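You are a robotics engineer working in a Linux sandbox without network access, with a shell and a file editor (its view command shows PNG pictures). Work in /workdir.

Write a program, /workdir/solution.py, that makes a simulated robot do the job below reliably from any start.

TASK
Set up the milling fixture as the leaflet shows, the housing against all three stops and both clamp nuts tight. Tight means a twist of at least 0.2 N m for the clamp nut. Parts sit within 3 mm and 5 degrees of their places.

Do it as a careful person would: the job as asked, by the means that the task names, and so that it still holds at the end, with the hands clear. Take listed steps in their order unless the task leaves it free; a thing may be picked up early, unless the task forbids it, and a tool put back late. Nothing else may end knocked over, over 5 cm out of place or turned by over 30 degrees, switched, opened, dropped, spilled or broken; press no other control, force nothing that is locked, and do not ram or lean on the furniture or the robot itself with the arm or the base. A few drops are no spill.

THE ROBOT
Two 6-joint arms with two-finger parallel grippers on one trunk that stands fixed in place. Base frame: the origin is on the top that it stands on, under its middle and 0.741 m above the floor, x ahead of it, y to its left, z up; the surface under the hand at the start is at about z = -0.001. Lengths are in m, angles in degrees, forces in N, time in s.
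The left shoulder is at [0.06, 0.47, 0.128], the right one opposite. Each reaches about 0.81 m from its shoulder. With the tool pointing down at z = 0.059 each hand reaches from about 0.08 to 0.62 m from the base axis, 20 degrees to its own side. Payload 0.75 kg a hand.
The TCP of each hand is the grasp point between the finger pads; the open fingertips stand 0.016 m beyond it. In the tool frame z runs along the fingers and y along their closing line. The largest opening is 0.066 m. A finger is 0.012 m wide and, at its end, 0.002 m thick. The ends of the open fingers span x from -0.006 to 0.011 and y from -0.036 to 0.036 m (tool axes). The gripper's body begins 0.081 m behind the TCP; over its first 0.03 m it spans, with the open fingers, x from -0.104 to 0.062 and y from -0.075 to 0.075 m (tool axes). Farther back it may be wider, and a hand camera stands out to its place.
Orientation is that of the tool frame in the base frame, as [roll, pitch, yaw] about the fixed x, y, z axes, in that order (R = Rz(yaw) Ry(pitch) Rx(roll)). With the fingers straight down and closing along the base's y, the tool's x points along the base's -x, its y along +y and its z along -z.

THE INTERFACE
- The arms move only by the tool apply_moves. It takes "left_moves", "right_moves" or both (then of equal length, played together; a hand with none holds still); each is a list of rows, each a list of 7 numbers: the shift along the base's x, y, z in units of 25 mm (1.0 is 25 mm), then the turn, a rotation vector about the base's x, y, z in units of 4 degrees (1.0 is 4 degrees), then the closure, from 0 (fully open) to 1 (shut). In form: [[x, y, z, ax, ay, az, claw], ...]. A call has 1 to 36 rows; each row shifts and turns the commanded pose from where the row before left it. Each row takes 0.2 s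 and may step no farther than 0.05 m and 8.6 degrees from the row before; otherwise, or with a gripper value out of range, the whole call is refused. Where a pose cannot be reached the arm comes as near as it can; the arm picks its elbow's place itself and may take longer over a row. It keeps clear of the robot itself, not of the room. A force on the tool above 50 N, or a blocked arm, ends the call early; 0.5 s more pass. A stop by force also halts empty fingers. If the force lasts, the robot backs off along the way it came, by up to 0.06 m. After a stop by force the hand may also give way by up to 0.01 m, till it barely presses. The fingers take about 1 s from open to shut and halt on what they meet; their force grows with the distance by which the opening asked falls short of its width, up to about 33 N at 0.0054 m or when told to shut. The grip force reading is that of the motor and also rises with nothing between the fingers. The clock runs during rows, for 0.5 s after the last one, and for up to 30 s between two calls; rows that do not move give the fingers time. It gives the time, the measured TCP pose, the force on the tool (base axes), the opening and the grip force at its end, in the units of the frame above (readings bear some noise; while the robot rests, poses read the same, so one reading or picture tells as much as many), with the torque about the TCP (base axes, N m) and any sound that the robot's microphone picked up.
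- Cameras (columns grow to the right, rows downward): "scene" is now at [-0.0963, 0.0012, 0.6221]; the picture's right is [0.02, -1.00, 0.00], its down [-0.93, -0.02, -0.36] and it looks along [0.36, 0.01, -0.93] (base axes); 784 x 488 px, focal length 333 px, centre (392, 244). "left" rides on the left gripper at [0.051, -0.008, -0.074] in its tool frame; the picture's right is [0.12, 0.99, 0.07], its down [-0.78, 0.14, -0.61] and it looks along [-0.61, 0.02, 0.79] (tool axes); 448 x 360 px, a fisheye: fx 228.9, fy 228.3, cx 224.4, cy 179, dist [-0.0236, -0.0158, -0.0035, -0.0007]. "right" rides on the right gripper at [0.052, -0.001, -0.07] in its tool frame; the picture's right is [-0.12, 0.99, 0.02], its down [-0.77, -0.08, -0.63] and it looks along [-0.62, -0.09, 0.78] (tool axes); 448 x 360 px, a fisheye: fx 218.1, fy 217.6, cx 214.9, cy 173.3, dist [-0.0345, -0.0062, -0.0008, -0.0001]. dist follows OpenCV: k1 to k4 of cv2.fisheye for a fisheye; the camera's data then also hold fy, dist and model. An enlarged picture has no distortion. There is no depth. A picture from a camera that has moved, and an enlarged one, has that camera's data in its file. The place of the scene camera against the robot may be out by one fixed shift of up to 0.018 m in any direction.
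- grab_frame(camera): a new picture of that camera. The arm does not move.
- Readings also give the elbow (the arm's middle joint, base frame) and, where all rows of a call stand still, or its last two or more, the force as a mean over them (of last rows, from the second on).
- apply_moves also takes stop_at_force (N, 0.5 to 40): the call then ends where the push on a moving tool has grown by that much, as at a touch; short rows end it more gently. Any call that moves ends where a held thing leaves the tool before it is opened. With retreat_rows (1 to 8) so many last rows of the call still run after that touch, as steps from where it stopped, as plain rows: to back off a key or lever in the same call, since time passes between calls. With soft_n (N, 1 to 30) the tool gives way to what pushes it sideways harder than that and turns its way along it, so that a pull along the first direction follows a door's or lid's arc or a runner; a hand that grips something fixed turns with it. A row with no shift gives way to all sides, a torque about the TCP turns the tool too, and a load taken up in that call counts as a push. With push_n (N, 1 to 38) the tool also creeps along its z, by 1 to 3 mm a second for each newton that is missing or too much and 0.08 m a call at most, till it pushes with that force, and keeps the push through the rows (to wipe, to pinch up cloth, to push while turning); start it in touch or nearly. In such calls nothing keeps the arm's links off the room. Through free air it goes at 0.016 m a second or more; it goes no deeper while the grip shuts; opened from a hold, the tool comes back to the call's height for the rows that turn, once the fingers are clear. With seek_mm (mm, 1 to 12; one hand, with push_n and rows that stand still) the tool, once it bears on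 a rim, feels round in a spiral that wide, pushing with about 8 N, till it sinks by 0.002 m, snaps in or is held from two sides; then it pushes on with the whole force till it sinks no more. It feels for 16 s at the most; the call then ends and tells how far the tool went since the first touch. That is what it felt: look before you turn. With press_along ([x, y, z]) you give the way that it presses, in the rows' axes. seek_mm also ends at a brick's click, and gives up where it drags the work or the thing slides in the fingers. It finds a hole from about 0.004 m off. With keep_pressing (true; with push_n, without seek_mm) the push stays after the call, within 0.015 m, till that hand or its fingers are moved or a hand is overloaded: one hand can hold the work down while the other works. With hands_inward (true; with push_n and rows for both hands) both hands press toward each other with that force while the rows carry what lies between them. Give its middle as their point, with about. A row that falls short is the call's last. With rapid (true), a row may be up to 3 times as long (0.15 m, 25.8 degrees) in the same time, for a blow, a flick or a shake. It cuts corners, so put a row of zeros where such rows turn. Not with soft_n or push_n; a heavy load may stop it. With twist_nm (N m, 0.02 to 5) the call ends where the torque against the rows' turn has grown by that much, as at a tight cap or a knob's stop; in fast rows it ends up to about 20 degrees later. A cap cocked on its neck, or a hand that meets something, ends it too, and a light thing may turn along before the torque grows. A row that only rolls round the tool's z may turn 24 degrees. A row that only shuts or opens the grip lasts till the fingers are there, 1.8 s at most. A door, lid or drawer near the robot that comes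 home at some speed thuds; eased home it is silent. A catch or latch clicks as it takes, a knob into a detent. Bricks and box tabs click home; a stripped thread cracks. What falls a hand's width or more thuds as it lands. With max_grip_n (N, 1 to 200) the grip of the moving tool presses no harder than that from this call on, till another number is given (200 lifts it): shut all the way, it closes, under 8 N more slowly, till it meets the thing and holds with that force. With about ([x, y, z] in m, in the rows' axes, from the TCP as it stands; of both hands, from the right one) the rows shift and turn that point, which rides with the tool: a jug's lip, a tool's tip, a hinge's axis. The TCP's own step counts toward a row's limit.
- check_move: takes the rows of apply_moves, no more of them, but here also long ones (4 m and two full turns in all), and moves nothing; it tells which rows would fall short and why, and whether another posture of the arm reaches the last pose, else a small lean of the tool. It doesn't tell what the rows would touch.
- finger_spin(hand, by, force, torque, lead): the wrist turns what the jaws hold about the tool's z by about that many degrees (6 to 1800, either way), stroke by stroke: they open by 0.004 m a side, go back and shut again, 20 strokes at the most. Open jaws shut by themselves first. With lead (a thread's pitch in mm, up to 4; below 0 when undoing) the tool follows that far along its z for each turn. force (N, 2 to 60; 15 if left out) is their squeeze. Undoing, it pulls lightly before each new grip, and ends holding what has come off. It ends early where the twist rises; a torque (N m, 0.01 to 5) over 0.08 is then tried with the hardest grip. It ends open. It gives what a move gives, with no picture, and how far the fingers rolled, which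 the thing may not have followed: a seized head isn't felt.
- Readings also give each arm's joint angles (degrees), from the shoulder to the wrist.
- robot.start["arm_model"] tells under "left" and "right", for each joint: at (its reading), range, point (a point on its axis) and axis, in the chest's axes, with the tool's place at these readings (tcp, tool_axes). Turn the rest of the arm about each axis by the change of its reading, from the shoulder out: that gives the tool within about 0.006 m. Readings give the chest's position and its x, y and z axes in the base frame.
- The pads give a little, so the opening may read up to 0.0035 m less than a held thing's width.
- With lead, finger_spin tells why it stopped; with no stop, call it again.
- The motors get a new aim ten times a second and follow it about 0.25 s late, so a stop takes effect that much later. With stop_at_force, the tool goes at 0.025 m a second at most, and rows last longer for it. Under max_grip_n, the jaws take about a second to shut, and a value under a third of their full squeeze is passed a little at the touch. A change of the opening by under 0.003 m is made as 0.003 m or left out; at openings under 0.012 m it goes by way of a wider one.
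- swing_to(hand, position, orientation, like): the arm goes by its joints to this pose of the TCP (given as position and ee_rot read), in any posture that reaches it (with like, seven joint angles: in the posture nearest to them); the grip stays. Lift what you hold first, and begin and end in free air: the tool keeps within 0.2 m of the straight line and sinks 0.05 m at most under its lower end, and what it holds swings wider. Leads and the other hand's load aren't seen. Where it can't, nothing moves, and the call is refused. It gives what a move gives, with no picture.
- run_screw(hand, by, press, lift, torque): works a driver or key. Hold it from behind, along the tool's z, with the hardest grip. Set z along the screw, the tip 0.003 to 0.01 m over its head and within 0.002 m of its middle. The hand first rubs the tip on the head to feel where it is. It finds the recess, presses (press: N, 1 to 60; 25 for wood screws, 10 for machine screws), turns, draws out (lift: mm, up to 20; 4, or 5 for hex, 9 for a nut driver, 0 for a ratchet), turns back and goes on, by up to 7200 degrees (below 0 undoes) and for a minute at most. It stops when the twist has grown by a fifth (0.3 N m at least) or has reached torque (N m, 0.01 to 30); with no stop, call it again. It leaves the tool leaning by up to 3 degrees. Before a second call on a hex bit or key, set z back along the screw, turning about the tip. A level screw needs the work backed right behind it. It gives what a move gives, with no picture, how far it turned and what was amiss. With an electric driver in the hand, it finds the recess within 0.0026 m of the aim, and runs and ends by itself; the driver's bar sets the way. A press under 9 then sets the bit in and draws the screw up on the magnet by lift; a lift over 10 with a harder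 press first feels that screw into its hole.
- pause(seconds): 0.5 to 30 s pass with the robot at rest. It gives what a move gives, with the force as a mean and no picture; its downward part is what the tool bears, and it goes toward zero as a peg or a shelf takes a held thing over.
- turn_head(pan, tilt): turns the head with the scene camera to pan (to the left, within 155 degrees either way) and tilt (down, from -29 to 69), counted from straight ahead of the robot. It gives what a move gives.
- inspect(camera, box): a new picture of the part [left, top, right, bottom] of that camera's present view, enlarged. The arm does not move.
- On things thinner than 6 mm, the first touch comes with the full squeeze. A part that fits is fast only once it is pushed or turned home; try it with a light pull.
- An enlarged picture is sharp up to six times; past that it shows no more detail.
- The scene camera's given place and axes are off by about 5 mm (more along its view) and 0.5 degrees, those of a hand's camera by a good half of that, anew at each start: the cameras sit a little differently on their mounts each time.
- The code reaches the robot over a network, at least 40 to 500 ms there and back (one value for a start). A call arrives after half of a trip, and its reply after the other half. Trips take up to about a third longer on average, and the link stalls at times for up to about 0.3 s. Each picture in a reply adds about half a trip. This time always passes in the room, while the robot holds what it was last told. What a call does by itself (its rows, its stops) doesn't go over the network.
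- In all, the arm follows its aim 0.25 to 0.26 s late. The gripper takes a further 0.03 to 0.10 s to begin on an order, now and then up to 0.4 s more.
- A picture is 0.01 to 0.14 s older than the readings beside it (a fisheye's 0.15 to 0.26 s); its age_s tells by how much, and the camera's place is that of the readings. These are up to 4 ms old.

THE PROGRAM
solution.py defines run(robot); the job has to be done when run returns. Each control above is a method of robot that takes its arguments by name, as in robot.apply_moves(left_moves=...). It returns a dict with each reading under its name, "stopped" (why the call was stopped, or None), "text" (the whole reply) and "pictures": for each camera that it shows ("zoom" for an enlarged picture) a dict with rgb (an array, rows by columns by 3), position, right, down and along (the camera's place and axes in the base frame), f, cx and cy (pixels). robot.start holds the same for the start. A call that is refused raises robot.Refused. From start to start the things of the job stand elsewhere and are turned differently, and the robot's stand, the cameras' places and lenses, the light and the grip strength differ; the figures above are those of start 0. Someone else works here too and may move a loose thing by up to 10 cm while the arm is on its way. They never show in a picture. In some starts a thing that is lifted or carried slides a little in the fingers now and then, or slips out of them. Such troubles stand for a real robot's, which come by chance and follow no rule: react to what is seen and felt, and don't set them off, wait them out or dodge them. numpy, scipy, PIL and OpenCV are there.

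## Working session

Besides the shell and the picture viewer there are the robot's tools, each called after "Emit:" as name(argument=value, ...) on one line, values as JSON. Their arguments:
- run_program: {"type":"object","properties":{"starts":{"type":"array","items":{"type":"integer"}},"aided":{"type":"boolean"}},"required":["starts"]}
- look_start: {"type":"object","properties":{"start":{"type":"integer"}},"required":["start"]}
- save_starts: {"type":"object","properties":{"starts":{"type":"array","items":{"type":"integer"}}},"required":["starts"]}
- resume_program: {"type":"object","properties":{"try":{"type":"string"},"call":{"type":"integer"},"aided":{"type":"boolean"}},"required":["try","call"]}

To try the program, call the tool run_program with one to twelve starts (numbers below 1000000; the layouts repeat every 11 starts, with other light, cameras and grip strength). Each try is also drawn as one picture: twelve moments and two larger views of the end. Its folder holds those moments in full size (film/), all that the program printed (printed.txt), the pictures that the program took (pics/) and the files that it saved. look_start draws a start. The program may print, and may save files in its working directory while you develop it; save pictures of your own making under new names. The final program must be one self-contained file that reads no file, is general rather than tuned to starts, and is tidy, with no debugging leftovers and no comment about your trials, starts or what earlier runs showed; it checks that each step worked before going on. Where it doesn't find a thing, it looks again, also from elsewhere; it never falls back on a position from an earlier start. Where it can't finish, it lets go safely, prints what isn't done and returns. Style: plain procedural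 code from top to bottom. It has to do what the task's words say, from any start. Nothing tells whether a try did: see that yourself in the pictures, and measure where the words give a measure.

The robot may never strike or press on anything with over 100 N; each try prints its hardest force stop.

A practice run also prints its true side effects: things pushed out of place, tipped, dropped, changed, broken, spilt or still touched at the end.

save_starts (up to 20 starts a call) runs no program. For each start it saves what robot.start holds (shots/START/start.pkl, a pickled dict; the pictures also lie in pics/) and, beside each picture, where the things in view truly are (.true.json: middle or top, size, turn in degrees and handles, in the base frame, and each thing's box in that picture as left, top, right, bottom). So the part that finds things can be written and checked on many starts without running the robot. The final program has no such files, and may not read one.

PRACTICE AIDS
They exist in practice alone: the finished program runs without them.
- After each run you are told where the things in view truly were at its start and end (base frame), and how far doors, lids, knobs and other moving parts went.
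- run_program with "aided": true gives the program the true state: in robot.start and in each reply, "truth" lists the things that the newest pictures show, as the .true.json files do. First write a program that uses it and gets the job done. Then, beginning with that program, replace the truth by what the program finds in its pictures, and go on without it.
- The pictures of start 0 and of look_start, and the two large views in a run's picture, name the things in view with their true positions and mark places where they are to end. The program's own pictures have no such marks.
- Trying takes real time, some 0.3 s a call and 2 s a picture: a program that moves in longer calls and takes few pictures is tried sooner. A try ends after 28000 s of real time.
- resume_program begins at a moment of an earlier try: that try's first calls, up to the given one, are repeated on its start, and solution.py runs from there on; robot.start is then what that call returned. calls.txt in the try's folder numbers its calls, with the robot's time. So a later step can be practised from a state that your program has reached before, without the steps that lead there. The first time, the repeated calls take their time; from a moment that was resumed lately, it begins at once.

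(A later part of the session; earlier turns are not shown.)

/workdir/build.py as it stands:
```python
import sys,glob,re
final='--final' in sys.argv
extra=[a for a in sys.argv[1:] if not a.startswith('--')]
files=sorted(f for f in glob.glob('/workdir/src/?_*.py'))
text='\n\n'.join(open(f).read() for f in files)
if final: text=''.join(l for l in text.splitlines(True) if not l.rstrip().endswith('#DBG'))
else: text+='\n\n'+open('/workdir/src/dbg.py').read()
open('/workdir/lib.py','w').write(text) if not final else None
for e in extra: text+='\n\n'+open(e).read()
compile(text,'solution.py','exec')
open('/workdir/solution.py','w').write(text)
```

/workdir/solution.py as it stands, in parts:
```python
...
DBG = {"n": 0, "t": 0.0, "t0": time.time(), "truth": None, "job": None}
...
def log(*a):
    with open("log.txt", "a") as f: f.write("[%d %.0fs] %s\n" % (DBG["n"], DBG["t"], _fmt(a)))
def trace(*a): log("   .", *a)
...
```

```bash
cd /workdir && cat src/k_handle.py src/j_look.py
```

```text
# ---------------------------------------------------------------- taking and seating a part

OFF_THE_STOPS = np.array([2.5, -2.5, 0])


def holding(arm):
    return -5 < arm["width"] - arm["hold"]["span"] < 2


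def back_off(arm, height):
    move(arm, [shifted(tool_pose(arm), UP * 14)], 5, touching=True)
    return move(arm, [shifted(tool_pose(arm), UP * (height - 14))], 15, rest=2)


def depth_of(job, kind, T, tool):
    """How far the fingertips are under the top of a part."""
    return apply(T, SHAPES[kind]["corners"] * job["scale"])[:, 2].max() - apply(tool, FINGERTIPS)[2] + 5 * abs(tool[2, 0])


def near_seat(job, thing, seat):
    return upright(thing["pose"]) and norm((thing["pose"] - seat_pose(job, seat))[:3, 3]) < 12


def approach(job, thing, carry):
    """Take the open hand close over a part and look at it. Tells whether it is there."""
    arm, kind, seat = carry["arm"], thing["kind"], thing["meant for"]
    arm["hold"], thing["pose"] = carry["from"], carry["from"]["pose"]
    depth = depth_of(job, kind, thing["pose"], thing["pose"] @ carry["grip"])
    arm["claw"] = 1 - opening(arm["hold"]["span"], 14) / WIDEST
    return (travel(job, arm, shifted(thing["pose"] @ carry["grip"], UP * (depth + 30))) and look_at(job, arm, thing, 12)
            and move(arm, [shifted(thing["pose"] @ carry["grip"], UP * (depth + 8))], 10, rest=2)
            and (not near_seat(job, thing, seat) or look_at_seat(job, arm, seat)) and look_at(job, arm, thing, 4))


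def take_hold(job, thing, carry):
    """Grip the part under the hand. Tells whether the hand then holds it."""
    arm, kind = carry["arm"], thing["kind"]
    grasp = thing["pose"] @ carry["grip"]
    depth = depth_of(job, kind, thing["pose"], grasp)
    if (settle(arm, shifted(grasp, UP * (depth + 6)), (1.2, 4))
            and move(arm, [shifted(grasp, UP * 2.5)], 5, stop_at_force=18) and settle(arm, grasp, (.8, .9))):
        set_opening(arm, 0)
        log("gripped", arm["width"] - arm["hold"]["span"], to_vector(inv(grasp) @ tool_pose(arm)), arm["force"])  #DBG
    if arm["claw"] < 1 or not holding(arm):
        set_opening(arm, opening(arm["hold"]["span"], 14))
        back_off(arm, depth + 25)
        return False
    slip = to_vector(inv(grasp) @ tool_pose(arm))
    arm.update(held=thing, grip=carry["grip"] @ from_vector(slip * [1, 0, 1, 0, 1, 0]))
    look_at_held(job, arm, resting=True)
    return True


def lead_ins(job, kind, seat):
    """How high over its seat a part comes level with what guides it, and how high the close fit begins."""
    heights = {"housing": (14, 0), "strap": (STUD_TOP - seat[2], STUD_SHOULDER - seat[2]), "nut": (STUD_TOP - seat[2],) * 2}
    return np.array(heights.get(kind, (SHANK_LENGTH, SHANK_LENGTH))) * job["scale"] * (not on_the_table(seat))


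def held_height(arm, goal):
    return (tool_pose(arm) @ inv(arm["grip"]) - goal)[2, 3]


def feel_down(arm, goal, height):
    """Lower the held part till it touches or has sunk to a height over its goal."""
    aim = dipped(arm, tool_pose(arm), 4)
    for _ in range(8):
        aim = dipped(arm, aim, 3)
        moved = move(arm, [aim], 4, touching=True)
        trace("feel", (tool_pose(arm) @ inv(arm["grip"]) - goal)[:3, 3], (tool_pose(arm) - aim)[2, 3], arm["force"])  #DBG
        if not moved or held_height(arm, goal) < height or (tool_pose(arm) - aim)[2, 3] + arm["force"][2] / 2 > 7:
            return


def push_home(arm, goal):
    """Press a part that has entered straight down to its seat."""
    for beyond in (1.5, 4, 7):
        aim = shifted(tool_pose(arm), -UP * (held_height(arm, goal) + beyond))
        aim[:2, 3] = (aim + goal @ arm["grip"])[:2, 3] / 2
        move(arm, [aim], 4, touching=True, stop_at_force=22)
        trace("home", (tool_pose(arm) @ inv(arm["grip"]) - goal)[:3, 3], arm["force"])  #DBG
        if held_height(arm, goal) < .8:
            return


def bring_down(job, carry):
    """Lift the held part, take it over its seat and lower it there, still in the fingers. Tells whether it went in."""
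    arm, seat = carry["arm"], carry["seat"]
    kind = arm["held"]["kind"]
    guide, entry = lead_ins(job, kind, seat)
    spin = shifted(carry["spin"], OFF_THE_STOPS * (kind == "housing"))
    back_off(arm, 30)
    drop_hook(job, arm, 0)  #DBG
    above = shifted(seat_pose(job, seat) @ spin @ arm["grip"], UP * max(entry + 30, guide + 25))
    if not (holding(arm) and travel(job, arm, above)):
        return False
    drop_hook(job, arm, 1)  #DBG
    for attempt in range(7):
        if not (holding(arm) and look_at_held(job, arm) and (on_the_table(seat) or look_at_seat(job, arm, seat))):
            return False
        goal = seat_pose(job, seat) @ spin
        if leeway(arm, goal @ arm["grip"]) < -4 or clearance(job, goal @ arm["grip"], arm["width"]) < -3:
            log("STOP swung too far", leeway(arm, goal @ arm["grip"]), clearance(job, goal @ arm["grip"], arm["width"]))  #DBG
            return False
        if attempt == 0:
            move(arm, [shifted(goal @ arm["grip"], UP * (guide + 10))], 8, rest=2)
            continue
        aside = rot_z(heading(tool_pose(arm)[:, 1]) + (0, 0, 0, 90, 270, 0, 180)[attempt])[:, 0] * (attempt > 2)
        over = dipped(arm, shifted(goal @ arm["grip"], UP * (entry - .5) + aside), -5)
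        end = apply(inv(arm["grip"]), -UP * entry * SHAPES[kind]["pegged"])
        if guide > entry:
            settle(arm, shifted(goal @ arm["grip"], UP * (guide + 5)), (.8, 2.5), end)
            move(arm, [shifted(over, UP * 2)], 5, stop_at_force=18)
        settle(arm, over, (.45 if entry else 1, 2.2), end, sunk=7)
        if kind == "nut" and entry:
            feel_down(arm, goal, -NUT_TRAVEL)
            if start_nut(job, carry):
                return holding(arm)
        else:
            feel_down(arm, goal, entry - 3 if entry else -4)
            if entry and held_height(arm, goal) < entry - 2:
                push_home(arm, goal)
            if held_height(arm, goal) < 3.5:
                return holding(arm)
        log("MISSED", attempt, held_height(arm, goal))  #DBG
        move(arm, [shifted(tool_pose(arm), UP * 7), shifted(goal @ arm["grip"], UP * (guide + 10))], 5, rest=2)
    return False


def press_to_stops(job, arm, seat):
    """Slide the held housing along its pads to the stops, then push it into their corner with the front finger alone."""
    def press(*beyond):
        move(arm, [shifted(goal, job["plate"][:3, :3] @ beyond)], 2, rest=1, touching=True)
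        trace("press", to_vector(inv(job["plate"]) @ tool_pose(arm) @ inv(arm["grip"])), arm["force"] @ job["plate"][:3, :3], arm["width"])  #DBG

    goal = seat_pose(job, seat) @ arm["grip"]
    goal[2, 3] = tool_pose(arm)[2, 3]
    press(2, 2, -1.5)
    press(-2.5, 3, -1.5)
    set_opening(arm, opening(arm["hold"]["span"], 6))
    press(-3.5, 7.5, -1)
    press(-3.5, 10, -1)
    press(-3, .5, 0)
    job["presses"] += 1


def let_go(job, arm, kind):
    """Take the strain off the hand, open it and draw it up."""
    here = tool_pose(arm)
    move(arm, [here], touching=True)
    set_opening(arm, opening(arm["hold"]["span"], 11))
    arm["held"] = None
    back_off(arm, depth_of(job, kind, here @ inv(arm["grip"]), here) + 12)


def put_down(job, thing, carry):
    """Seat the held part, let go of it and look at it. Tells whether it is there."""
    arm, seat, kind = carry["arm"], carry["seat"], thing["kind"]
    pressing = kind == "housing" and seat == thing["meant for"]
    if not (pressing and near_seat(job, thing, seat) or bring_down(job, carry)):
        return False
    if pressing:
        press_to_stops(job, arm, seat)
    let_go(job, arm, kind)
    thing["pose"], thing["seat"] = seat_pose(job, seat), None if on_the_table(seat) else seat
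    return (on_the_table(seat) or look_at_seat(job, arm, seat)) and look_at(job, arm, thing, 5)


def put_back(job, arm):
    """Set the held part down where it was taken from."""
    thing = arm["held"]
    goal = thing["pose"] @ arm["grip"]
    if any(travel(job, arm, shifted(goal, UP * 45)) for _ in range(3)):
        settle(arm, shifted(goal, UP * 26), (.6, 3))
    move(arm, [shifted(tool_pose(arm), UP * (goal - tool_pose(arm))[2, 3])], 4, stop_at_force=15)
    let_go(job, arm, thing["kind"])


def nudge(job, thing):
    """Push a part that no grip reaches a little way into the open."""
    push = plan_push(job, thing)
    if push:
        arm, start = push["arm"], push["pose"]
        log("NUDGE", push["way"], start[:3, 2], push["cost"])  #DBG
        arm["claw"] = .96
        if (travel(job, arm, shifted(start, UP * 45)) and settle(arm, shifted(start, UP * 25), (1.2, 4))
                and move(arm, [shifted(start, UP * 2.5)], 5, stop_at_force=15) and settle(arm, start, (1.5, 1))):
            move(arm, [shifted(start, push["way"])], 4, stop_at_force=15)
        back_off(arm, 45)
        job["failed"].append(start)
# ---------------------------------------------------------------- close looks from the hand

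def own_fingers(arm):
    return fingers(arm["width"], [FINGER_END, FINGER_ROOT]), tool_pose(arm)


def view_of(job, arm, kind, T, margin):
    corners = SHAPES[kind]["corners"] * job["scale"]
    return hand_view(arm, apply(T, box_corners(corners.min(0) - margin, corners.max(0) + margin)))


def look_at(job, arm, thing, reach):
    """Find a part that rests within reach of where it is believed to be, and note its pose.

    Tells whether it is there, and the way round that it was believed to be.
    """
    def best_fit(T):
        others, rough = [own_fingers(arm), *floor_under(T), *bodies(job, thing, racks=False)], []
        for turn in (-8, -4, 0, 4, 8) if shows_turn(form, T) else [0]:
            U = pose(T[:3, 3], rot_z(turn) @ T[:3, :3])
            scores = sweep(view, form, scaled(U, scale), others, shifts, 1)
            rough.append((scores.max(), shifted(U, shifts[scores.argmax()])))
        U = max(rough, key=lambda entry: entry[0])[1]
        return refine([(view, others)], form, U, scale, resting_freedom(form, U, 2, 3, .4), 1.5)

    form, scale = SHAPES[thing["kind"]], job["scale"]
    view = view_of(job, arm, thing["kind"], thing["pose"], reach * .7)
    shifts, middle = ground((-reach, -reach), (reach + .1, reach + .1), 1), form["middle"] * scale
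    found, score = best_fit(thing["pose"])
    log("look", thing["kind"], score, (found - thing["pose"])[:3, 3], wrapped(heading(found[:, 1]) - heading(thing["pose"][:, 1])), versus(job, thing["kind"], found))  #DBG
    for turn in [] if thing["examined"] else form["twins"]:
        if best_fit(thing["pose"] @ pose(middle, turn) @ pose(-middle))[1] > score + .06:
            log("TWIN")  #DBG
            score = 0
    if score > .38:
        thing["pose"] = found
    else:
        forget(job, thing)
    return score > .38


def forget(job, thing):
    job["last seen"][thing["kind"]] = thing["pose"]
    job["things"] = [other for other in job["things"] if other is not thing]


def grip_freedom(grip, shifts, turns):
    """The freedom of a part in the fingers, from its spread along and about the tool's axes."""
    axes, pads = grip[:3, :3], apply(grip, PADS)
    return np.block([[axes, np.cross(pads, axes.T).T * DEG], [0 * axes, axes]]) * np.r_[shifts, turns]


def fit_held(view, others, form, tool, grip, scale):
    """The pose of a part that was in a grip and may have slid down or swung in it, and how well that fits."""
    def best_fit(turns, across, shifts, tilt):
        steps = np.array([x * tool[:3, 0] - z * UP for x in across for z in np.arange(-5, 14, .7)])
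        rough = []
        for turn in turns:
            U = tool @ pose(PADS, rot_y(turn)) @ pose(-PADS) @ inv(grip)
            scores = sweep(view, form, scaled(U, scale), others, steps, .7) - .003 * norm(steps, axis=1)
            rough.append((scores.max(), shifted(U, steps[scores.argmax()])))
        U = max(rough, key=lambda entry: entry[0])[1]
        freedom = np.c_[grip_freedom(inv(U) @ tool, shifts, (.2, tilt, .3 * (not form["round"]))), on_a_top(U, 0, 0, 2)[:, 2]]
        return refine([(view, others)], form, U, scale, freedom, 1.3)

    slid = best_fit([0], [0], (.06, .15, .05), .3)
    swung = best_fit(range(-24, 25, 3), range(-4, 5), (.5, .3, .05), 1)
    loosely = refine([(view, others)], form, slid[0], scale, np.eye(6)[:, :3] * .6, 1.3)[1]
    trace("held", slid[1], loosely, to_vector(inv(tool) @ slid[0] @ grip), "swung", swung[1], to_vector(inv(tool) @ swung[0] @ grip), "SWUNG" * int(swung[1] > max(slid[1] + .12, loosely + .05)))  #DBG
    return swung if swung[1] > max(slid[1] + .12, loosely + .05) else slid


def look_at_held(job, arm, resting=False):
    """See how the part sits in the fingers, before it is lifted or after. Tells whether it is still there."""
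    kind, scale = arm["held"]["kind"], job["scale"]
    form = SHAPES[kind]
    view = view_of(job, arm, kind, tool_pose(arm) @ inv(arm["grip"]), 5)
    tool, others = tool_pose(arm), [own_fingers(arm), *bodies(job)]
    if resting:
        T = tool @ inv(arm["grip"])
        freedom = grip_freedom(arm["grip"], (.6, .5, .1), (.3, .3, 1 - form["round"]))
        T, score = refine([(view, others + floor_under(T))], form, T, scale, freedom, 1.2)
    else:
        T, score = fit_held(view, others, form, tool, arm["grip"], scale)
    log("held", score, to_vector(inv(tool) @ T @ arm["grip"]), versus(job, kind, T))  #DBG
    if score > .38:
        arm["grip"] = inv(T) @ tool
    return score > .38


def set_plate(job, plate):
    for thing in job["things"]:
        if thing["seat"]:
            thing["pose"] = plate @ inv(job["plate"]) @ thing["pose"]
    job["plate"] = plate


def look_at_seat(job, arm, seat):
    """Measure the plate anew from close to a seat. Tells whether it is about where it was."""
    others = [own_fingers(arm)] + [body for body in bodies(job) if body[0] is not SHAPES["plate"]["solids"]]
    if arm["held"]:
        others.append(placed(job, arm["held"]["kind"], tool_pose(arm) @ inv(arm["grip"])))
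    view = hand_view(arm, apply(job["plate"], ring(95, 0, *seat[:2]) * job["scale"]))
    plate, score = refine([(view, others)], SHAPES["plate"], job["plate"], job["scale"], on_a_top(job["plate"], 2, .5, .5), 3)
    log("plate", score, (plate - job["plate"])[:3, 3], heading(plate[:, 0]) - heading(job["plate"][:, 0]), "z", plate[2, 3] - job["table"] - 22 * job["scale"])  #DBG
    if score > .35:
        set_plate(job, plate)
    return score > .35
```

```bash
cd /workdir && python3 build.py --final && python3 chk.py && grep -c "DBG\|log(\|trace(\|truth\|open(\|pickle" solution.py; wc -l solution.py; rm -rf src_037; cp -r src src_037; cp solution.py final_037.py
```

```text
solid shadows {'sides'}
cuboid shadows {'z1', 'z0'}
watch shadows {'sides'}
examine shadows {'sides'}
run undefined {'refusal'}
unused globals {'run', '_'}
long lines []
2
1906 solution.py
```

Emit:
run_program(starts=[47,48,49,50,51,52,53,54,55,56,57])

```text
start 47: the program ran to its end; ended at 1168 s after 968 calls; force stops 0; side effects: none; picture: runs/037_start47/film.png
truly, at the start (base frame, m): fixture plate middle [0.171, -0.028, 0.037], turned -76.0 degrees; rest pad middle [0.182, 0.291, 0.015], turned -152.0 degrees; rest pad middle [0.062, 0.252, 0.015], turned -169.0 degrees; rest pad middle [0.182, 0.242, 0.015], turned -164.0 degrees; stop pin middle [0.072, 0.3, 0.022], turned -143.0 degrees; stop pin middle [0.053, 0.205, 0.022], turned 31.0 degrees; stop pin middle [0.182, 0.194, 0.022], turned 113.0 degrees; heel post middle [0.339, -0.187, 0.029], turned 170.0 degrees; heel post middle [0.348, -0.235, 0.029], turned -97.0 degrees; setting block middle [0.361, -0.302, 0.023], turned 101.0 degrees; bearing housing middle [0.218, -0.258, 0.01], turned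 -84.0 degrees; strap clamp middle [0.016, -0.238, 0.002], turned -87.0 degrees; strap clamp middle [0.214, -0.432, 0.002], turned -87.0 degrees; clamp nut middle [0.081, 0.139, 0.003], turned -111.0 degrees; clamp nut middle [-0.045, 0.083, 0.003], turned -42.0 degrees; leaflet middle [0.394, 0.109, 0.124], turned -77.0 degrees
truly, at the end (base frame, m): fixture plate middle [0.171, -0.028, 0.037], turned -76.0 degrees; rest pad middle [0.145, 0.003, 0.017], turned 163.0 degrees; rest pad middle [0.18, -0.064, 0.017], turned -164.0 degrees; stop pin middle [0.137, 0.024, 0.024], turned -132.0 degrees; stop pin middle [0.199, 0.013, 0.024], turned 137.0 degrees; stop pin middle [0.215, -0.051, 0.024], turned 70.0 degrees; heel post middle [0.143, 0.083, 0.031], turned -131.0 degrees; heel post middle [0.198, -0.14, 0.031], turned -22.0 degrees; setting block middle [0.145, -0.117, 0.024], turned -76.0 degrees; bearing housing middle [0.171, -0.027, 0.043], turned -76.0 degrees; strap clamp middle [0.152, 0.05, 0.064], turned -76.0 degrees; strap clamp middle [0.19, -0.106, 0.064], turned 105.0 degrees; clamp nut middle [0.152, 0.049, 0.077], turned -55.0 degrees; clamp nut middle [0.19, -0.106, 0.077], turned -20.0 degrees; heel block middle [0.35, -0.255, 0.005], turned -79.0 degrees; stop block middle [0.181, 0.244, 0.005], turned -90.0 degrees

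start 48: the program ran to its end; ended at 1401 s after 896 calls; force stops 0; side effects: none; picture: runs/037_start48/film.png
truly, at the start (base frame, m): fixture plate middle [0.201, 0.024, 0.039], turned -89.0 degrees; rest pad middle [0.166, 0.323, 0.017], turned 16.0 degrees; rest pad middle [0.169, 0.277, 0.017], turned -39.0 degrees; rest pad middle [0.172, 0.23, 0.017], turned 39.0 degrees; stop pin middle [0.306, -0.14, 0.024], turned -2.0 degrees; stop pin middle [0.306, -0.186, 0.024], turned -20.0 degrees; stop pin middle [0.302, 0.335, 0.024], turned 51.0 degrees; heel post middle [0.301, 0.242, 0.031], turned 88.0 degrees; heel post middle [0.302, 0.288, 0.031], turned 37.0 degrees; setting block middle [0.307, -0.252, 0.025], turned 90.0 degrees; bearing housing middle [0.186, -0.242, 0.013], turned -59.0 degrees; strap clamp middle [0.009, -0.196, 0.005], turned -84.0 degrees; strap clamp middle [0.085, -0.224, 0.005], turned -98.0 degrees; clamp nut middle [0.033, 0.267, 0.006], turned -80.0 degrees; clamp nut middle [0.027, 0.173, 0.006], turned -53.0 degrees; leaflet middle [0.493, 0.078, 0.133], turned -96.0 degrees
truly, at the end (base frame, m): fixture plate middle [0.201, 0.024, 0.039], turned -89.0 degrees; rest pad middle [0.183, 0.059, 0.019], turned -29.0 degrees; rest pad middle [0.217, 0.06, 0.019], turned -39.0 degrees; rest pad middle [0.202, -0.012, 0.019], turned 53.0 degrees; stop pin middle [0.236, 0.056, 0.026], turned -115.0 degrees; stop pin middle [0.238, -0.007, 0.026], turned -19.0 degrees; stop pin middle [0.181, 0.08, 0.026], turned 36.0 degrees; heel post middle [0.203, -0.087, 0.033], turned 30.0 degrees; heel post middle [0.199, 0.134, 0.033], turned -6.0 degrees; setting block middle [0.158, -0.054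, 0.026], turned -88.0 degrees; bearing housing middle [0.202, 0.025, 0.044], turned -89.0 degrees; strap clamp middle [0.2, 0.101, 0.064], turned -88.0 degrees; strap clamp middle [0.203, -0.053, 0.064], turned 91.0 degrees; clamp nut middle [0.2, 0.1, 0.077], turned -46.0 degrees; clamp nut middle [0.203, -0.053, 0.077], turned -41.0 degrees; stop block middle [0.299, 0.292, 0.008], turned -90.0 degrees

start 49: the program ran to its end; ended at 1242 s after 910 calls; force stops 0; side effects: none; picture: runs/037_start49/film.png
truly, at the start (base frame, m): fixture plate middle [0.208, -0.028, 0.038], turned -97.0 degrees; rest pad middle [0.153, 0.321, 0.015], turned -121.0 degrees; rest pad middle [0.142, 0.272, 0.015], turned -80.0 degrees; rest pad middle [0.262, 0.216, 0.015], turned 58.0 degrees; stop pin middle [0.277, -0.341, 0.022], turned -153.0 degrees; stop pin middle [0.13, 0.224, 0.022], turned 52.0 degrees; stop pin middle [0.281, 0.262, 0.022], turned 78.0 degrees; heel post middle [0.277, -0.291, 0.03], turned -85.0 degrees; heel post middle [0.3, 0.308, 0.03], turned -107.0 degrees; setting block middle [0.275, -0.411, 0.023], turned 89.0 degrees; bearing housing middle [0.174, -0.275, 0.01], turned -81.0 degrees; strap clamp middle [0.033, -0.188, 0.001], turned -84.0 degrees; strap clamp middle [-0.006, -0.31, 0.001], turned -73.0 degrees; clamp nut middle [-0.009, 0.277, 0.003], turned -89.0 degrees; clamp nut middle [0.059, 0.222, 0.003], turned -87.0 degrees; leaflet middle [0.468, 0.059, 0.121], turned -91.0 degrees
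truly, at the end (base frame, m): fixture plate middle [0.208, -0.028, 0.038], turned -97.0 degrees; rest pad middle [0.195, 0.012, 0.017], turned -174.0 degrees; rest pad middle [0.231, 0.008, 0.017], turned -87.0 degrees; rest pad middle [0.204, -0.065, 0.017], turned 51.0 degrees; stop pin middle [0.242, -0.066, 0.024], turned -175.0 degrees; stop pin middle [0.25, 0.002, 0.024], turned 135.0 degrees; stop pin middle [0.195, 0.035, 0.024], turned 27.0 degrees; heel post middle [0.194, -0.144, 0.032], turned -47.0 degrees; heel post middle [0.222, 0.089, 0.032], turned -175.0 degrees; setting block middle [0.151, -0.103, 0.025], turned -96.0 degrees; bearing housing middle [0.209, -0.026, 0.044], turned -97.0 degrees; strap clamp middle [0.218, 0.054, 0.065], turned -97.0 degrees; strap clamp middle [0.199, -0.109, 0.065], turned 83.0 degrees; clamp nut middle [0.218, 0.053, 0.078], turned 48.0 degrees; clamp nut middle [0.198, -0.109, 0.078], turned -70.0 degrees; heel block middle [0.274, -0.363, 0.005], turned -91.0 degrees

start 50: the program ran to its end; ended at 1254 s after 1029 calls; force stops 0; side effects: none; picture: runs/037_start50/film.png
truly, at the start (base frame, m): fixture plate middle [0.209, -0.04, 0.045], turned -84.0 degrees; rest pad middle [0.148, 0.27, 0.02], turned -76.0 degrees; rest pad middle [0.18, 0.228, 0.02], turned 142.0 degrees; rest pad middle [0.213, 0.186, 0.02], turned 120.0 degrees; stop pin middle [0.317, 0.28, 0.028], turned -25.0 degrees; stop pin middle [0.322, 0.227, 0.028], turned 53.0 degrees; stop pin middle [0.326, 0.174, 0.028], turned 173.0 degrees; heel post middle [0.381, -0.225, 0.036], turned 82.0 degrees; heel post middle [0.387, -0.278, 0.036], turned 54.0 degrees; setting block middle [0.395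, -0.353, 0.029], turned 96.0 degrees; bearing housing middle [0.305, -0.32, 0.015], turned -78.0 degrees; strap clamp middle [0.189, -0.3, 0.006], turned -103.0 degrees; strap clamp middle [0.212, -0.42, 0.006], turned -29.0 degrees; clamp nut middle [0.036, 0.19, 0.007], turned -98.0 degrees; clamp nut middle [0.071, 0.116, 0.007], turned -106.0 degrees; leaflet middle [0.522, -0.051, 0.135], turned -86.0 degrees
truly, at the end (base frame, m): fixture plate middle [0.209, -0.04, 0.045], turned -84.0 degrees; rest pad middle [0.186, -0.001, 0.022], turned -176.0 degrees; rest pad middle [0.224, 0.002, 0.022], turned 132.0 degrees; rest pad middle [0.213, -0.08, 0.022], turned 110.0 degrees; stop pin middle [0.181, 0.022, 0.03], turned -33.0 degrees; stop pin middle [0.246, 0.001, 0.03], turned 87.0 degrees; stop pin middle [0.253, -0.071, 0.03], turned 177.0 degrees; heel post middle [0.197, 0.085, 0.038], turned 163.0 degrees; heel post middle [0.222, -0.165, 0.038], turned -45.0 degrees; setting block middle [0.167, -0.132, 0.031], turned -83.0 degrees; bearing housing middle [0.21, -0.039, 0.051], turned -84.0 degrees; strap clamp middle [0.2, 0.048, 0.074], turned -84.0 degrees; strap clamp middle [0.218, -0.127, 0.074], turned 96.0 degrees; clamp nut middle [0.2, 0.047, 0.088], turned -46.0 degrees; clamp nut middle [0.218, -0.127, 0.088], turned 62.0 degrees; heel block middle [0.384, -0.303, 0.01], turned -83.0 degrees

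start 51: the program ran to its end; ended at 1078 s after 549 calls; force stops 0; side effects: none; picture: runs/037_start51/film.png
truly, at the start (base frame, m): fixture plate middle [0.193, -0.095, 0.035], turned -90.0 degrees; rest pad middle [0.342, 0.198, 0.013], turned -14.0 degrees; rest pad middle [0.178, 0.245, 0.013], turned 45.0 degrees; rest pad middle [0.195, 0.2, 0.013], turned 0.0 degrees; stop pin middle [0.359, 0.153, 0.02], turned -19.0 degrees; stop pin middle [0.323, -0.364, 0.02], turned 107.0 degrees; stop pin middle [0.161, 0.29, 0.02], turned 120.0 degrees; heel post middle [0.325, 0.243, 0.028], turned -64.0 degrees; heel post middle [0.317, -0.411, 0.028], turned 65.0 degrees; setting block middle [0.308, -0.478, 0.021], turned 82.0 degrees; bearing housing middle [0.143, -0.316, 0.009], turned -63.0 degrees; strap clamp middle [-0.005, -0.21, 0.0], turned -63.0 degrees; strap clamp middle [0.185, -0.518, 0.0], turned -85.0 degrees; clamp nut middle [0.052, 0.187, 0.002], turned -54.0 degrees; clamp nut middle [0.116, 0.099, 0.002], turned -62.0 degrees; heel block middle [0.315, -0.431, 0.004], turned -98.0 degrees
truly, at the end (base frame, m): fixture plate middle [0.193, -0.095, 0.035], turned -90.0 degrees; rest pad middle [0.193, -0.131, 0.015], turned -14.0 degrees; rest pad middle [0.175, -0.058, 0.015], turned -45.0 degrees; rest pad middle [0.21, -0.059, 0.015], turned -45.0 degrees; stop pin middle [0.229, -0.062, 0.022], turned 41.0 degrees; stop pin middle [0.229, -0.127, 0.022], turned 77.0 degrees; stop pin middle [0.148, 0.378, 0.004], turned 32.0 degrees; heel post middle [0.325, 0.245, 0.028], turned -65.0 degrees; heel post middle [0.317, -0.411, 0.028], turned 65.0 degrees; setting block middle [0.308, -0.478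, 0.021], turned 82.0 degrees; bearing housing middle [0.143, -0.316, 0.009], turned -63.0 degrees; strap clamp middle [-0.005, -0.21, 0.0], turned -63.0 degrees; strap clamp middle [0.185, -0.518, 0.0], turned -85.0 degrees; clamp nut middle [0.052, 0.187, 0.002], turned -54.0 degrees; clamp nut middle [0.116, 0.099, 0.002], turned -62.0 degrees; heel block middle [0.315, -0.431, 0.004], turned -98.0 degrees
Not done: the stop pin at (-60, -21) mm on the plate.
Not done: the housing at (-0, 0) mm on the plate.
Not done: the heel post at (-118, 0) mm on the plate.
Not done: the heel post at (118, 0) mm on the plate.
Not done: the setting block at (82, -48) mm on the plate.
Not done: the strap at (-82, 0) mm on the plate.
Not done: the strap at (82, 0) mm on the plate.
Not done: the nut at (-82, 0) mm on the plate.
Not done: the nut at (82, 0) mm on the plate.

start 52: the program ran to its end; ended at 1182 s after 938 calls; force stops 0; side effects: none; picture: runs/037_start52/film.png
truly, at the start (base frame, m): fixture plate middle [0.199, 0.017, 0.036], turned -89.0 degrees; rest pad middle [0.169, 0.354, 0.011], turned -8.0 degrees; rest pad middle [0.171, 0.301, 0.011], turned -26.0 degrees; rest pad middle [0.173, 0.248, 0.011], turned -5.0 degrees; stop pin middle [0.297, 0.394, 0.019], turned -50.0 degrees; stop pin middle [0.284, 0.343, 0.019], turned -175.0 degrees; stop pin middle [0.271, 0.291, 0.019], turned -60.0 degrees; heel post middle [0.324, -0.201, 0.027], turned -71.0 degrees; heel post middle [0.324, -0.254, 0.027], turned -36.0 degrees; setting block middle [0.325, -0.328, 0.02], turned 91.0 degrees; bearing housing middle [0.18, -0.214, 0.007], turned -121.0 degrees; strap clamp middle [0.018, -0.157, -0.003], turned -98.0 degrees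; strap clamp middle [0.112, -0.313, -0.003], turned -119.0 degrees; clamp nut middle [0.018, 0.167, -0.001], turned -59.0 degrees; clamp nut middle [0.075, 0.173, -0.001], turned -82.0 degrees; leaflet middle [0.518, 0.058, 0.122], turned -86.0 degrees
truly, at the end (base frame, m): fixture plate middle [0.199, 0.017, 0.036], turned -89.0 degrees; rest pad middle [0.179, 0.058, 0.013], turned -54.0 degrees; rest pad middle [0.217, 0.058, 0.013], turned -25.0 degrees; rest pad middle [0.199, -0.023, 0.013], turned 9.0 degrees; stop pin middle [0.175, 0.081, 0.021], turned -50.0 degrees; stop pin middle [0.239, 0.054, 0.021], turned -159.0 degrees; stop pin middle [0.24, -0.018, 0.021], turned 0.0 degrees; heel post middle [0.197, 0.143, 0.029], turned -41.0 degrees; heel post middle [0.201, -0.108, 0.029], turned 10.0 degrees; setting block middle [0.149, -0.07, 0.022], turned -88.0 degrees; bearing housing middle [0.199, 0.018, 0.042], turned -89.0 degrees; strap clamp middle [0.198, 0.105, 0.065], turned -89.0 degrees; strap clamp middle [0.2, -0.07, 0.065], turned 91.0 degrees; clamp nut middle [0.2, -0.07, 0.079], turned 71.0 degrees; clamp nut middle [0.197, 0.104, 0.079], turned -115.0 degrees; stop block middle [0.28, 0.346, 0.001], turned -104.0 degrees

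start 53: the program ran to its end; ended at 1443 s after 891 calls; force stops 0; side effects: none; picture: runs/037_start53/film.png
truly, at the start (base frame, m): fixture plate middle [0.145, -0.011, 0.034], turned -82.0 degrees; rest pad middle [0.306, -0.136, 0.013], turned -110.0 degrees; rest pad middle [0.066, 0.305, 0.013], turned -172.0 degrees; rest pad middle [0.219, 0.295, 0.013], turned -59.0 degrees; stop pin middle [0.078, 0.213, 0.019], turned 15.0 degrees; stop pin middle [0.194, 0.256, 0.019], turned -73.0 degrees; stop pin middle [0.072, 0.259, 0.019], turned 145.0 degrees; heel post middle [0.169, 0.217, 0.027], turned -9.0 degrees; heel post middle [0.31, -0.182, 0.027], turned 5.0 degrees; setting block middle [0.316, -0.247, 0.02], turned 95.0 degrees; bearing housing middle [0.199, -0.308, 0.008], turned -72.0 degrees; strap clamp middle [0.1, -0.275, 0.0], turned -60.0 degrees; strap clamp middle [0.0, -0.312, 0.0], turned -72.0 degrees; clamp nut middle [-0.074, 0.098, 0.002], turned -72.0 degrees; clamp nut middle [0.065, 0.137, 0.002], turned -125.0 degrees; leaflet middle [0.451, -0.016, 0.136], turned -85.0 degrees
truly, at the end (base frame, m): fixture plate middle [0.145, -0.011, 0.034], turned -82.0 degrees; rest pad middle [0.151, -0.046, 0.014], turned -117.0 degrees; rest pad middle [0.124, 0.021, 0.014], turned 152.0 degrees; rest pad middle [0.157, 0.026, 0.014], turned -20.0 degrees; stop pin middle [0.185, -0.037, 0.021], turned 67.0 degrees; stop pin middle [0.176, 0.025, 0.021], turned 11.0 degrees; stop pin middle [0.118, 0.041, 0.021], turned 155.0 degrees; heel post middle [0.13, 0.097, 0.028], turned -28.0 degrees; heel post middle [0.161, -0.119, 0.028], turned 59.0 degrees; setting block middle [0.112, -0.092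, 0.022], turned -81.0 degrees; bearing housing middle [0.146, -0.01, 0.04], turned -81.0 degrees; strap clamp middle [0.135, 0.064, 0.059], turned -81.0 degrees; strap clamp middle [0.156, -0.086, 0.059], turned 98.0 degrees; clamp nut middle [0.156, -0.086, 0.072], turned -71.0 degrees; clamp nut middle [0.135, 0.064, 0.072], turned 119.0 degrees; stop block middle [0.193, 0.258, 0.004], turned -122.0 degrees

start 54: the program ran to its end; ended at 1524 s after 1007 calls; force stops 0; side effects: none; picture: runs/037_start54/film.png
truly, at the start (base frame, m): fixture plate middle [0.186, 0.007, 0.038], turned -84.0 degrees; rest pad middle [0.199, 0.319, 0.014], turned 22.0 degrees; rest pad middle [0.204, 0.266, 0.014], turned -56.0 degrees; rest pad middle [0.208, 0.213, 0.014], turned -10.0 degrees; stop pin middle [0.303, 0.255, 0.021], turned -115.0 degrees; stop pin middle [0.308, 0.202, 0.021], turned -76.0 degrees; stop pin middle [0.313, 0.149, 0.021], turned -87.0 degrees; heel post middle [0.35, -0.209, 0.03], turned -38.0 degrees; heel post middle [0.354, -0.262, 0.03], turned -29.0 degrees; setting block middle [0.36, -0.337, 0.022], turned 95.0 degrees; bearing housing middle [0.264, -0.282, 0.009], turned -100.0 degrees; strap clamp middle [0.02, -0.241, -0.001], turned -103.0 degrees; strap clamp middle [0.251, -0.404, -0.001], turned -89.0 degrees; clamp nut middle [0.07, 0.271, 0.001], turned -93.0 degrees; clamp nut middle [-0.041, 0.179, 0.001], turned -99.0 degrees; leaflet middle [0.505, -0.001, 0.117], turned -86.0 degrees
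truly, at the end (base frame, m): fixture plate middle [0.186, 0.007, 0.038], turned -84.0 degrees; rest pad middle [0.163, 0.045, 0.016], turned -32.0 degrees; rest pad middle [0.201, 0.049, 0.016], turned -64.0 degrees; rest pad middle [0.191, -0.034, 0.016], turned 11.0 degrees; stop pin middle [0.157, 0.068, 0.023], turned -118.0 degrees; stop pin middle [0.223, 0.047, 0.023], turned -41.0 degrees; stop pin middle [0.23, -0.025, 0.023], turned -35.0 degrees; heel post middle [0.173, 0.131, 0.032], turned 23.0 degrees; heel post middle [0.199, -0.118, 0.032], turned 38.0 degrees; setting block middle [0.145, -0.085, 0.024], turned -84.0 degrees; bearing housing middle [0.187, 0.008, 0.045], turned -84.0 degrees; strap clamp middle [0.177, 0.094, 0.067], turned -84.0 degrees; strap clamp middle [0.195, -0.081, 0.067], turned 96.0 degrees; clamp nut middle [0.177, 0.093, 0.082], turned -60.0 degrees; clamp nut middle [0.195, -0.08, 0.082], turned -32.0 degrees; heel block middle [0.352, -0.285, 0.004], turned -85.0 degrees

start 55: the program ran to its end; ended at 1288 s after 981 calls; force stops 0; side effects: none; picture: runs/037_start55/film.png
truly, at the start (base frame, m): fixture plate middle [0.202, 0.007, 0.04], turned -85.0 degrees; rest pad middle [0.136, 0.337, 0.018], turned 147.0 degrees; rest pad middle [0.221, 0.249, 0.018], turned -45.0 degrees; rest pad middle [0.116, 0.243, 0.018], turned 106.0 degrees; stop pin middle [0.217, 0.344, 0.024], turned -6.0 degrees; stop pin middle [0.219, 0.297, 0.024], turned -167.0 degrees; stop pin middle [0.126, 0.29, 0.024], turned 90.0 degrees; heel post middle [0.309, -0.182, 0.032], turned 157.0 degrees; heel post middle [0.312, -0.23, 0.032], turned 26.0 degrees; setting block middle [0.316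, -0.297, 0.025], turned 93.0 degrees; bearing housing middle [0.186, -0.215, 0.013], turned -73.0 degrees; strap clamp middle [0.059, -0.222, 0.005], turned -77.0 degrees; strap clamp middle [0.192, -0.346, 0.005], turned -121.0 degrees; clamp nut middle [0.035, 0.28, 0.006], turned -123.0 degrees; clamp nut middle [0.039, 0.124, 0.006], turned -87.0 degrees; leaflet middle [0.437, 0.117, 0.135], turned -96.0 degrees
truly, at the end (base frame, m): fixture plate middle [0.202, 0.007, 0.04], turned -85.0 degrees; rest pad middle [0.182, 0.041, 0.02], turned 106.0 degrees; rest pad middle [0.216, 0.045, 0.02], turned -24.0 degrees; rest pad middle [0.205, -0.03, 0.02], turned 143.0 degrees; stop pin middle [0.177, 0.063, 0.026], turned -16.0 degrees; stop pin middle [0.235, 0.043, 0.026], turned -134.0 degrees; stop pin middle [0.241, -0.022, 0.026], turned 126.0 degrees; heel post middle [0.192, 0.12, 0.034], turned -167.0 degrees; heel post middle [0.211, -0.106, 0.034], turned 76.0 degrees; setting block middle [0.162, -0.075, 0.027], turned -85.0 degrees; bearing housing middle [0.202, 0.008, 0.046], turned -85.0 degrees; strap clamp middle [0.195, 0.086, 0.066], turned -85.0 degrees; strap clamp middle [0.208, -0.072, 0.066], turned 95.0 degrees; clamp nut middle [0.195, 0.085, 0.079], turned 167.0 degrees; clamp nut middle [0.208, -0.072, 0.079], turned 141.0 degrees; stop block middle [0.216, 0.301, 0.009], turned -87.0 degrees

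start 56: the program ran to its end; ended at 1119 s after 953 calls; force stops 0; side effects: none; picture: runs/037_start56/film.png
truly, at the start (base frame, m): fixture plate middle [0.181, 0.053, 0.036], turned -82.0 degrees; rest pad middle [0.174, 0.353, 0.013], turned -122.0 degrees; rest pad middle [0.154, 0.306, 0.013], turned -112.0 degrees; rest pad middle [0.135, 0.258, 0.013], turned 99.0 degrees; stop pin middle [0.288, 0.307, 0.02], turned 177.0 degrees; stop pin middle [0.294, 0.256, 0.02], turned 154.0 degrees; stop pin middle [0.301, 0.205, 0.02], turned 82.0 degrees; heel post middle [0.371, -0.126, 0.028], turned -73.0 degrees; heel post middle [0.369, -0.177, 0.028], turned 25.0 degrees; setting block middle [0.365, -0.249, 0.021], turned 87.0 degrees; bearing housing middle [0.191, -0.263, 0.008], turned -88.0 degrees; strap clamp middle [0.019, -0.117, -0.001], turned -97.0 degrees; strap clamp middle [0.102, -0.295, -0.001], turned -106.0 degrees; clamp nut middle [0.008, 0.314, 0.0], turned -56.0 degrees; clamp nut middle [0.01, 0.173, 0.0], turned -104.0 degrees; heel block middle [0.368, -0.198, 0.003], turned -93.0 degrees
truly, at the end (base frame, m): fixture plate middle [0.181, 0.053, 0.036], turned -82.0 degrees; rest pad middle [0.158, 0.089, 0.015], turned -159.0 degrees; rest pad middle [0.194, 0.094, 0.015], turned -120.0 degrees; rest pad middle [0.186, 0.014, 0.015], turned 122.0 degrees; stop pin middle [0.151, 0.112, 0.022], turned 154.0 degrees; stop pin middle [0.215, 0.093, 0.022], turned -166.0 degrees; stop pin middle [0.224, 0.024, 0.022], turned 123.0 degrees; heel post middle [0.165, 0.173, 0.03], turned -20.0 degrees; heel post middle [0.197, -0.067, 0.03], turned 79.0 degrees; setting block middle [0.143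, -0.037, 0.023], turned -82.0 degrees; bearing housing middle [0.181, 0.054, 0.043], turned -83.0 degrees; strap clamp middle [0.17, 0.137, 0.064], turned -82.0 degrees; strap clamp middle [0.192, -0.031, 0.064], turned 98.0 degrees; clamp nut middle [0.17, 0.136, 0.078], turned 2.0 degrees; clamp nut middle [0.192, -0.03, 0.078], turned -57.0 degrees; stop block middle [0.291, 0.259, 0.003], turned -82.0 degrees

start 57: the program ran to its end; ended at 1262 s after 1024 calls; force stops 0; side effects: none; picture: runs/037_start57/film.png
truly, at the start (base frame, m): fixture plate middle [0.157, 0.0, 0.037], turned -86.0 degrees; rest pad middle [0.2, 0.308, 0.015], turned 26.0 degrees; rest pad middle [0.118, 0.244, 0.015], turned 97.0 degrees; rest pad middle [0.188, 0.262, 0.015], turned -38.0 degrees; stop pin middle [0.114, 0.291, 0.022], turned 68.0 degrees; stop pin middle [0.286, -0.274, 0.022], turned -166.0 degrees; stop pin middle [0.123, 0.197, 0.022], turned -128.0 degrees; heel post middle [0.276, -0.228, 0.029], turned -144.0 degrees; heel post middle [0.213, 0.353, 0.029], turned -76.0 degrees; setting block middle [0.3, -0.339, 0.022], turned 102.0 degrees; bearing housing middle [0.16, -0.278, 0.011], turned -115.0 degrees; strap clamp middle [-0.038, -0.199, 0.002], turned -65.0 degrees; strap clamp middle [0.103, -0.237, 0.002], turned -114.0 degrees; clamp nut middle [0.012, 0.267, 0.004], turned -50.0 degrees; clamp nut middle [0.037, 0.147, 0.004], turned -64.0 degrees; leaflet middle [0.391, 0.052, 0.14], turned -91.0 degrees
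truly, at the end (base frame, m): fixture plate middle [0.157, 0.0, 0.037], turned -86.0 degrees; rest pad middle [0.137, 0.034, 0.017], turned -30.0 degrees; rest pad middle [0.171, 0.037, 0.017], turned -4.0 degrees; stop pin middle [0.133, 0.055, 0.024], turned 60.0 degrees; stop pin middle [0.195, -0.03, 0.023], turned -97.0 degrees; stop pin middle [0.19, 0.034, 0.023], turned -46.0 degrees; heel post middle [0.164, -0.111, 0.031], turned -94.0 degrees; heel post middle [0.149, 0.111, 0.031], turned -132.0 degrees; setting block middle [0.117, -0.08, 0.024], turned -86.0 degrees; bearing housing middle [0.157, 0.001, 0.043], turned -86.0 degrees; strap clamp middle [0.151, 0.078, 0.062], turned -85.0 degrees; strap clamp middle [0.162, -0.077, 0.062], turned 94.0 degrees; clamp nut middle [0.151, 0.077, 0.075], turned -100.0 degrees; clamp nut middle [0.162, -0.077, 0.075], turned -128.0 degrees; heel block middle [0.287, -0.294, 0.006], turned -77.0 degrees; stop block middle [0.197, 0.313, 0.006], turned -105.0 degrees
```

```bash
cd /workdir; grep -n "DBG\|log(\|trace(\|truth\|open(\|pickle" solution.py; ls runs/037_start51 runs/037_start51/pics | head -30; grep -n -i "left the tool\|stopped\|heard" runs/037_start*/calls.txt | cut -c1-220 | head -30; sed -n 1,3p runs/037_start51/calls.txt | cut -c1-300
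```

```text
476:    view["tone"] = np.log(view["rgb"].astype(np.float32) + 20)
518:        fits = (np.abs(np.log(np.abs(factor))) < .2) & (np.abs(np.angle(factor)) <= turn * DEG)
runs/037_start51:
calls.txt
film
film.png
pics
printed.txt
solution.py

runs/037_start51/pics:
000_left.json
000_left.png
000_right.json
000_right.png
000_scene.json
000_scene.png
002_zoom.json
002_zoom.png
005_zoom.json
005_zoom.png
007_scene.json
007_scene.png
008_zoom.json
008_zoom.png
009_zoom.json
009_zoom.png
010_zoom.json
010_zoom.png
014_zoom.json
014_zoom.png
017_zoom.json
1 3.8 s apply_moves
2 4.0 s inspect
3 6.2 s apply_moves
```

View /workdir/runs/037_start51/film.png

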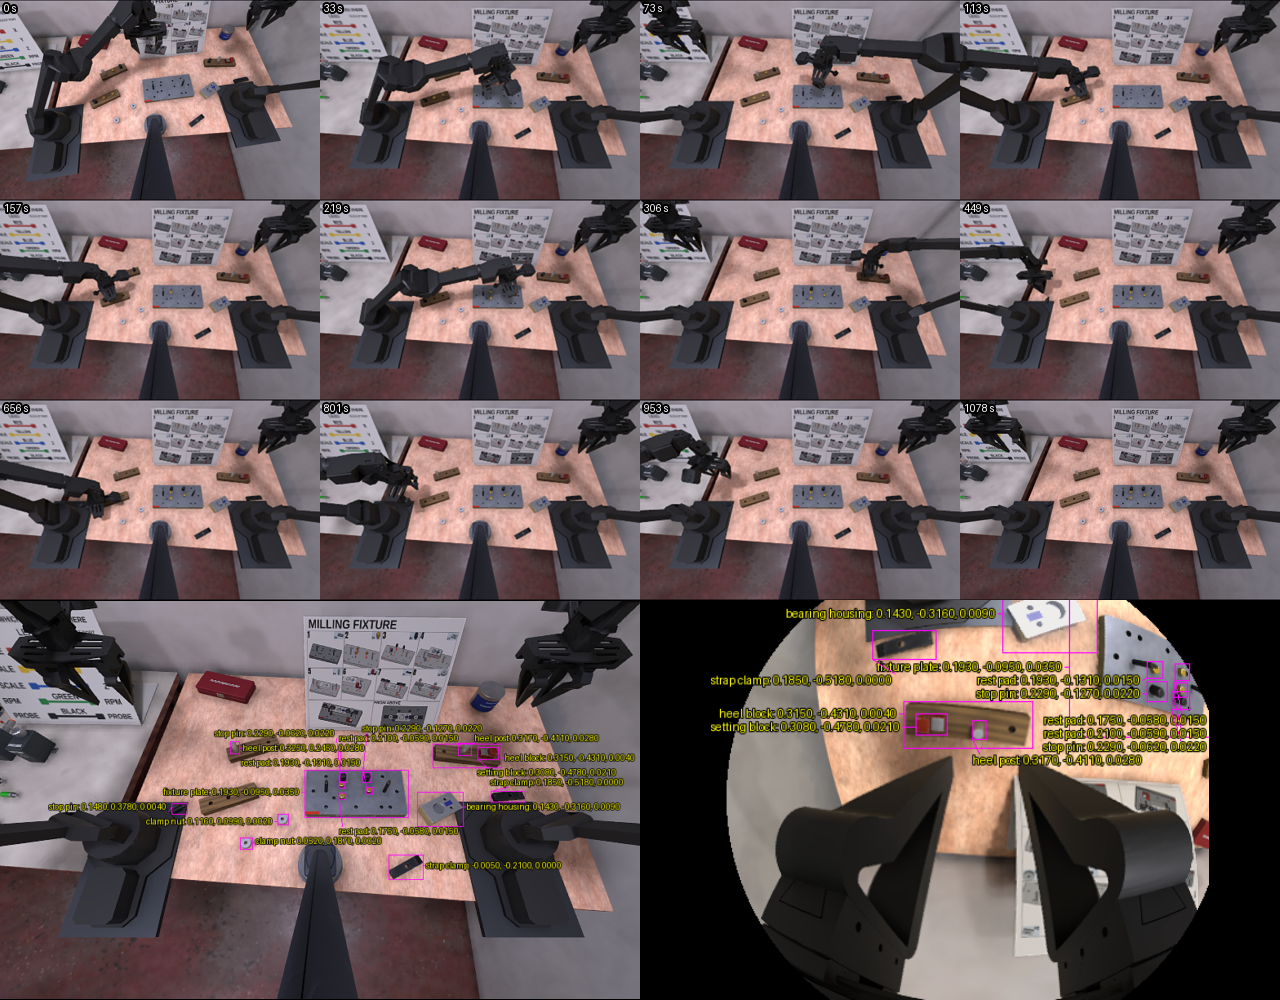

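```bash
cd /workdir && awk '{printf "%s:%d%s ", $1,$2,substr($4,1,1); if(NF>4) printf "[%s]", $0}' runs/037_start51/calls.txt | cut -c2500-7000; echo; cat mont.py | head -20; grep -n "def mont" -A10 dev.py; ls runs/037_start51/pics/*.png | sed 's/.*\///; s/_zoom.png//' | tr '\n' ' ' | cut -c300-
```

```text
0:391a 301:392i 302:400a 303:400i 304:426c 305:426c 306:426c 307:426c 308:427c 309:427c 310:427c 311:427c 312:427c 313:428c 314:428c 315:428c 316:433a 317:435a 318:436a 319:437a 320:438a 321:439a 322:441a 323:442a 324:445a 325:447a 326:448a 327:449a 328:452a 329:453i 330:453i 331:453i 332:454i 333:454i 334:454i 335:455i 336:455i 337:456i 338:456i 339:479a 340:480i 341:487a 342:487i 343:497c 344:497c 345:498c 346:502a 347:504a 348:505a 349:506a 350:507a 351:509a 352:509a 353:510a 354:514a 355:515a 356:517a 357:518a 358:521a 359:521i 360:522i 361:522i 362:523i 363:523i 364:523i 365:524i 366:524i 367:524i 368:525i 369:548a 370:549i 371:556a 372:557i 373:567c 374:567c 375:567c 376:571a 377:573a 378:574a 379:575a 380:576a 381:577a 382:579a 383:579a 384:580a 385:584a 386:585a 387:587a 388:588a 389:592a 390:592i 391:593i 392:593i 393:593i 394:594i 395:594i 396:594i 397:595i 398:595i 399:596i 400:623a 401:623i 402:631a 403:632a 404:633i 405:642c 406:642c 407:643c 408:643c 409:648a 410:649a 411:651a 412:651a 413:652a 414:653a 415:655a 416:656a 417:657a 418:658a 419:661a 420:663a 421:665a 422:666a 423:669a 424:669i 425:670i 426:670i 427:671i 428:671i 429:671i 430:672i 431:672i 432:672i 433:673i 434:698a 435:698i 436:707a 437:707a 438:708i 439:721a 440:722i 441:722i 442:722i 443:723i 444:723i 445:723i 446:724i 447:724i 448:725i 449:725i 450:750a 451:751i 452:759a 453:760a 454:760i 455:774a 456:774i 457:775i 458:775i 459:775i 460:776i 461:776i 462:777i 463:777i 464:777i 465:778i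 466:800a 467:800i 468:808a 469:808i 470:824a 471:824i 472:825i 473:825i 474:825i 475:826i 476:826i 477:826i 478:827i 479:827i 480:828i 481:852a 482:852i 483:861a 484:861a 485:862i 486:875a 487:875i 488:876i 489:876i 490:876i 491:877i 492:877i 493:878i 494:878i 495:878i 496:879i 497:901a 498:901i 499:909a 500:909i 501:924a 502:924i 503:925i 504:925i 505:925i 506:926i 507:926i 508:927i 509:927i 510:927i 511:928i 512:952a 513:952i 514:961a 515:962a 516:962i 517:973a 518:976a 519:977i 520:977i 521:977i 522:978i 523:978i 524:979i 525:979i 526:979i 527:980i 528:980i 529:1005a 530:1005i 531:1013a 532:1014a 533:1014i 534:1028a 535:1028i 536:1029i 537:1029i 538:1029i 539:1030i 540:1030i 541:1031i 542:1031i 543:1031i 544:1032i 545:1056a 546:1056i 547:1063a 548:1064i 549:1078a 

import sys,cv2,numpy as np
def mont(files,out,cols=2,scale=1.0,label=True):
    ims=[cv2.imread(f) if isinstance(f,str) else f for f in files]
    ims=[cv2.resize(i,None,fx=scale,fy=scale,interpolation=cv2.INTER_AREA if scale<1 else cv2.INTER_CUBIC) if scale!=1 else i for i in ims]
    h=max(i.shape[0] for i in ims); w=max(i.shape[1] for i in ims)
    rows=(len(ims)+cols-1)//cols
    M=np.zeros((rows*h,cols*w,3),np.uint8)
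    for k,i in enumerate(ims):
        i=i.copy()
        if label and isinstance(files[k],str): cv2.putText(i,files[k].split('/')[-1][:-4],(3,14),0,0.45,(0,255,255),1)
        M[k//cols*h:k//cols*h+i.shape[0],k%cols*w:k%cols*w+i.shape[1]]=i
    cv2.imwrite(out,M)
if __name__=='__main__':
    mont(sys.argv[4:],sys.argv[1],int(sys.argv[2]),float(sys.argv[3]))
231 238 244 245 247 248 266 267 275 277 284 289 290 292 293 305 306 314 316 322 328 329 330 331 332 333 334 335 336 337 340 342 370 371 372 373 374 375 376 377 378 379 382 384 402 403 404 405 406 407 408 409 410 411 414 416 435 436 437 438 439 440 441 442 443 444 447 450 471 472 473 474 475 476 477 478 479 480 483 486 488 489 490 491 492 493 494 495 496 497 500 503 505 506 507 508 509 510 511 512 513 514 517 519 521 522 523 524 525 526 527 528 529 530 533 536 538 539 540 541 542 543 544 545 546 547 550 552 554 555 556 557 558 559 560 561 562 563 566 569 572 573 574 575 576 577 578 579 580 581 584 587 589 590 591 592 593 594 595 596 597 598 600 603 
```

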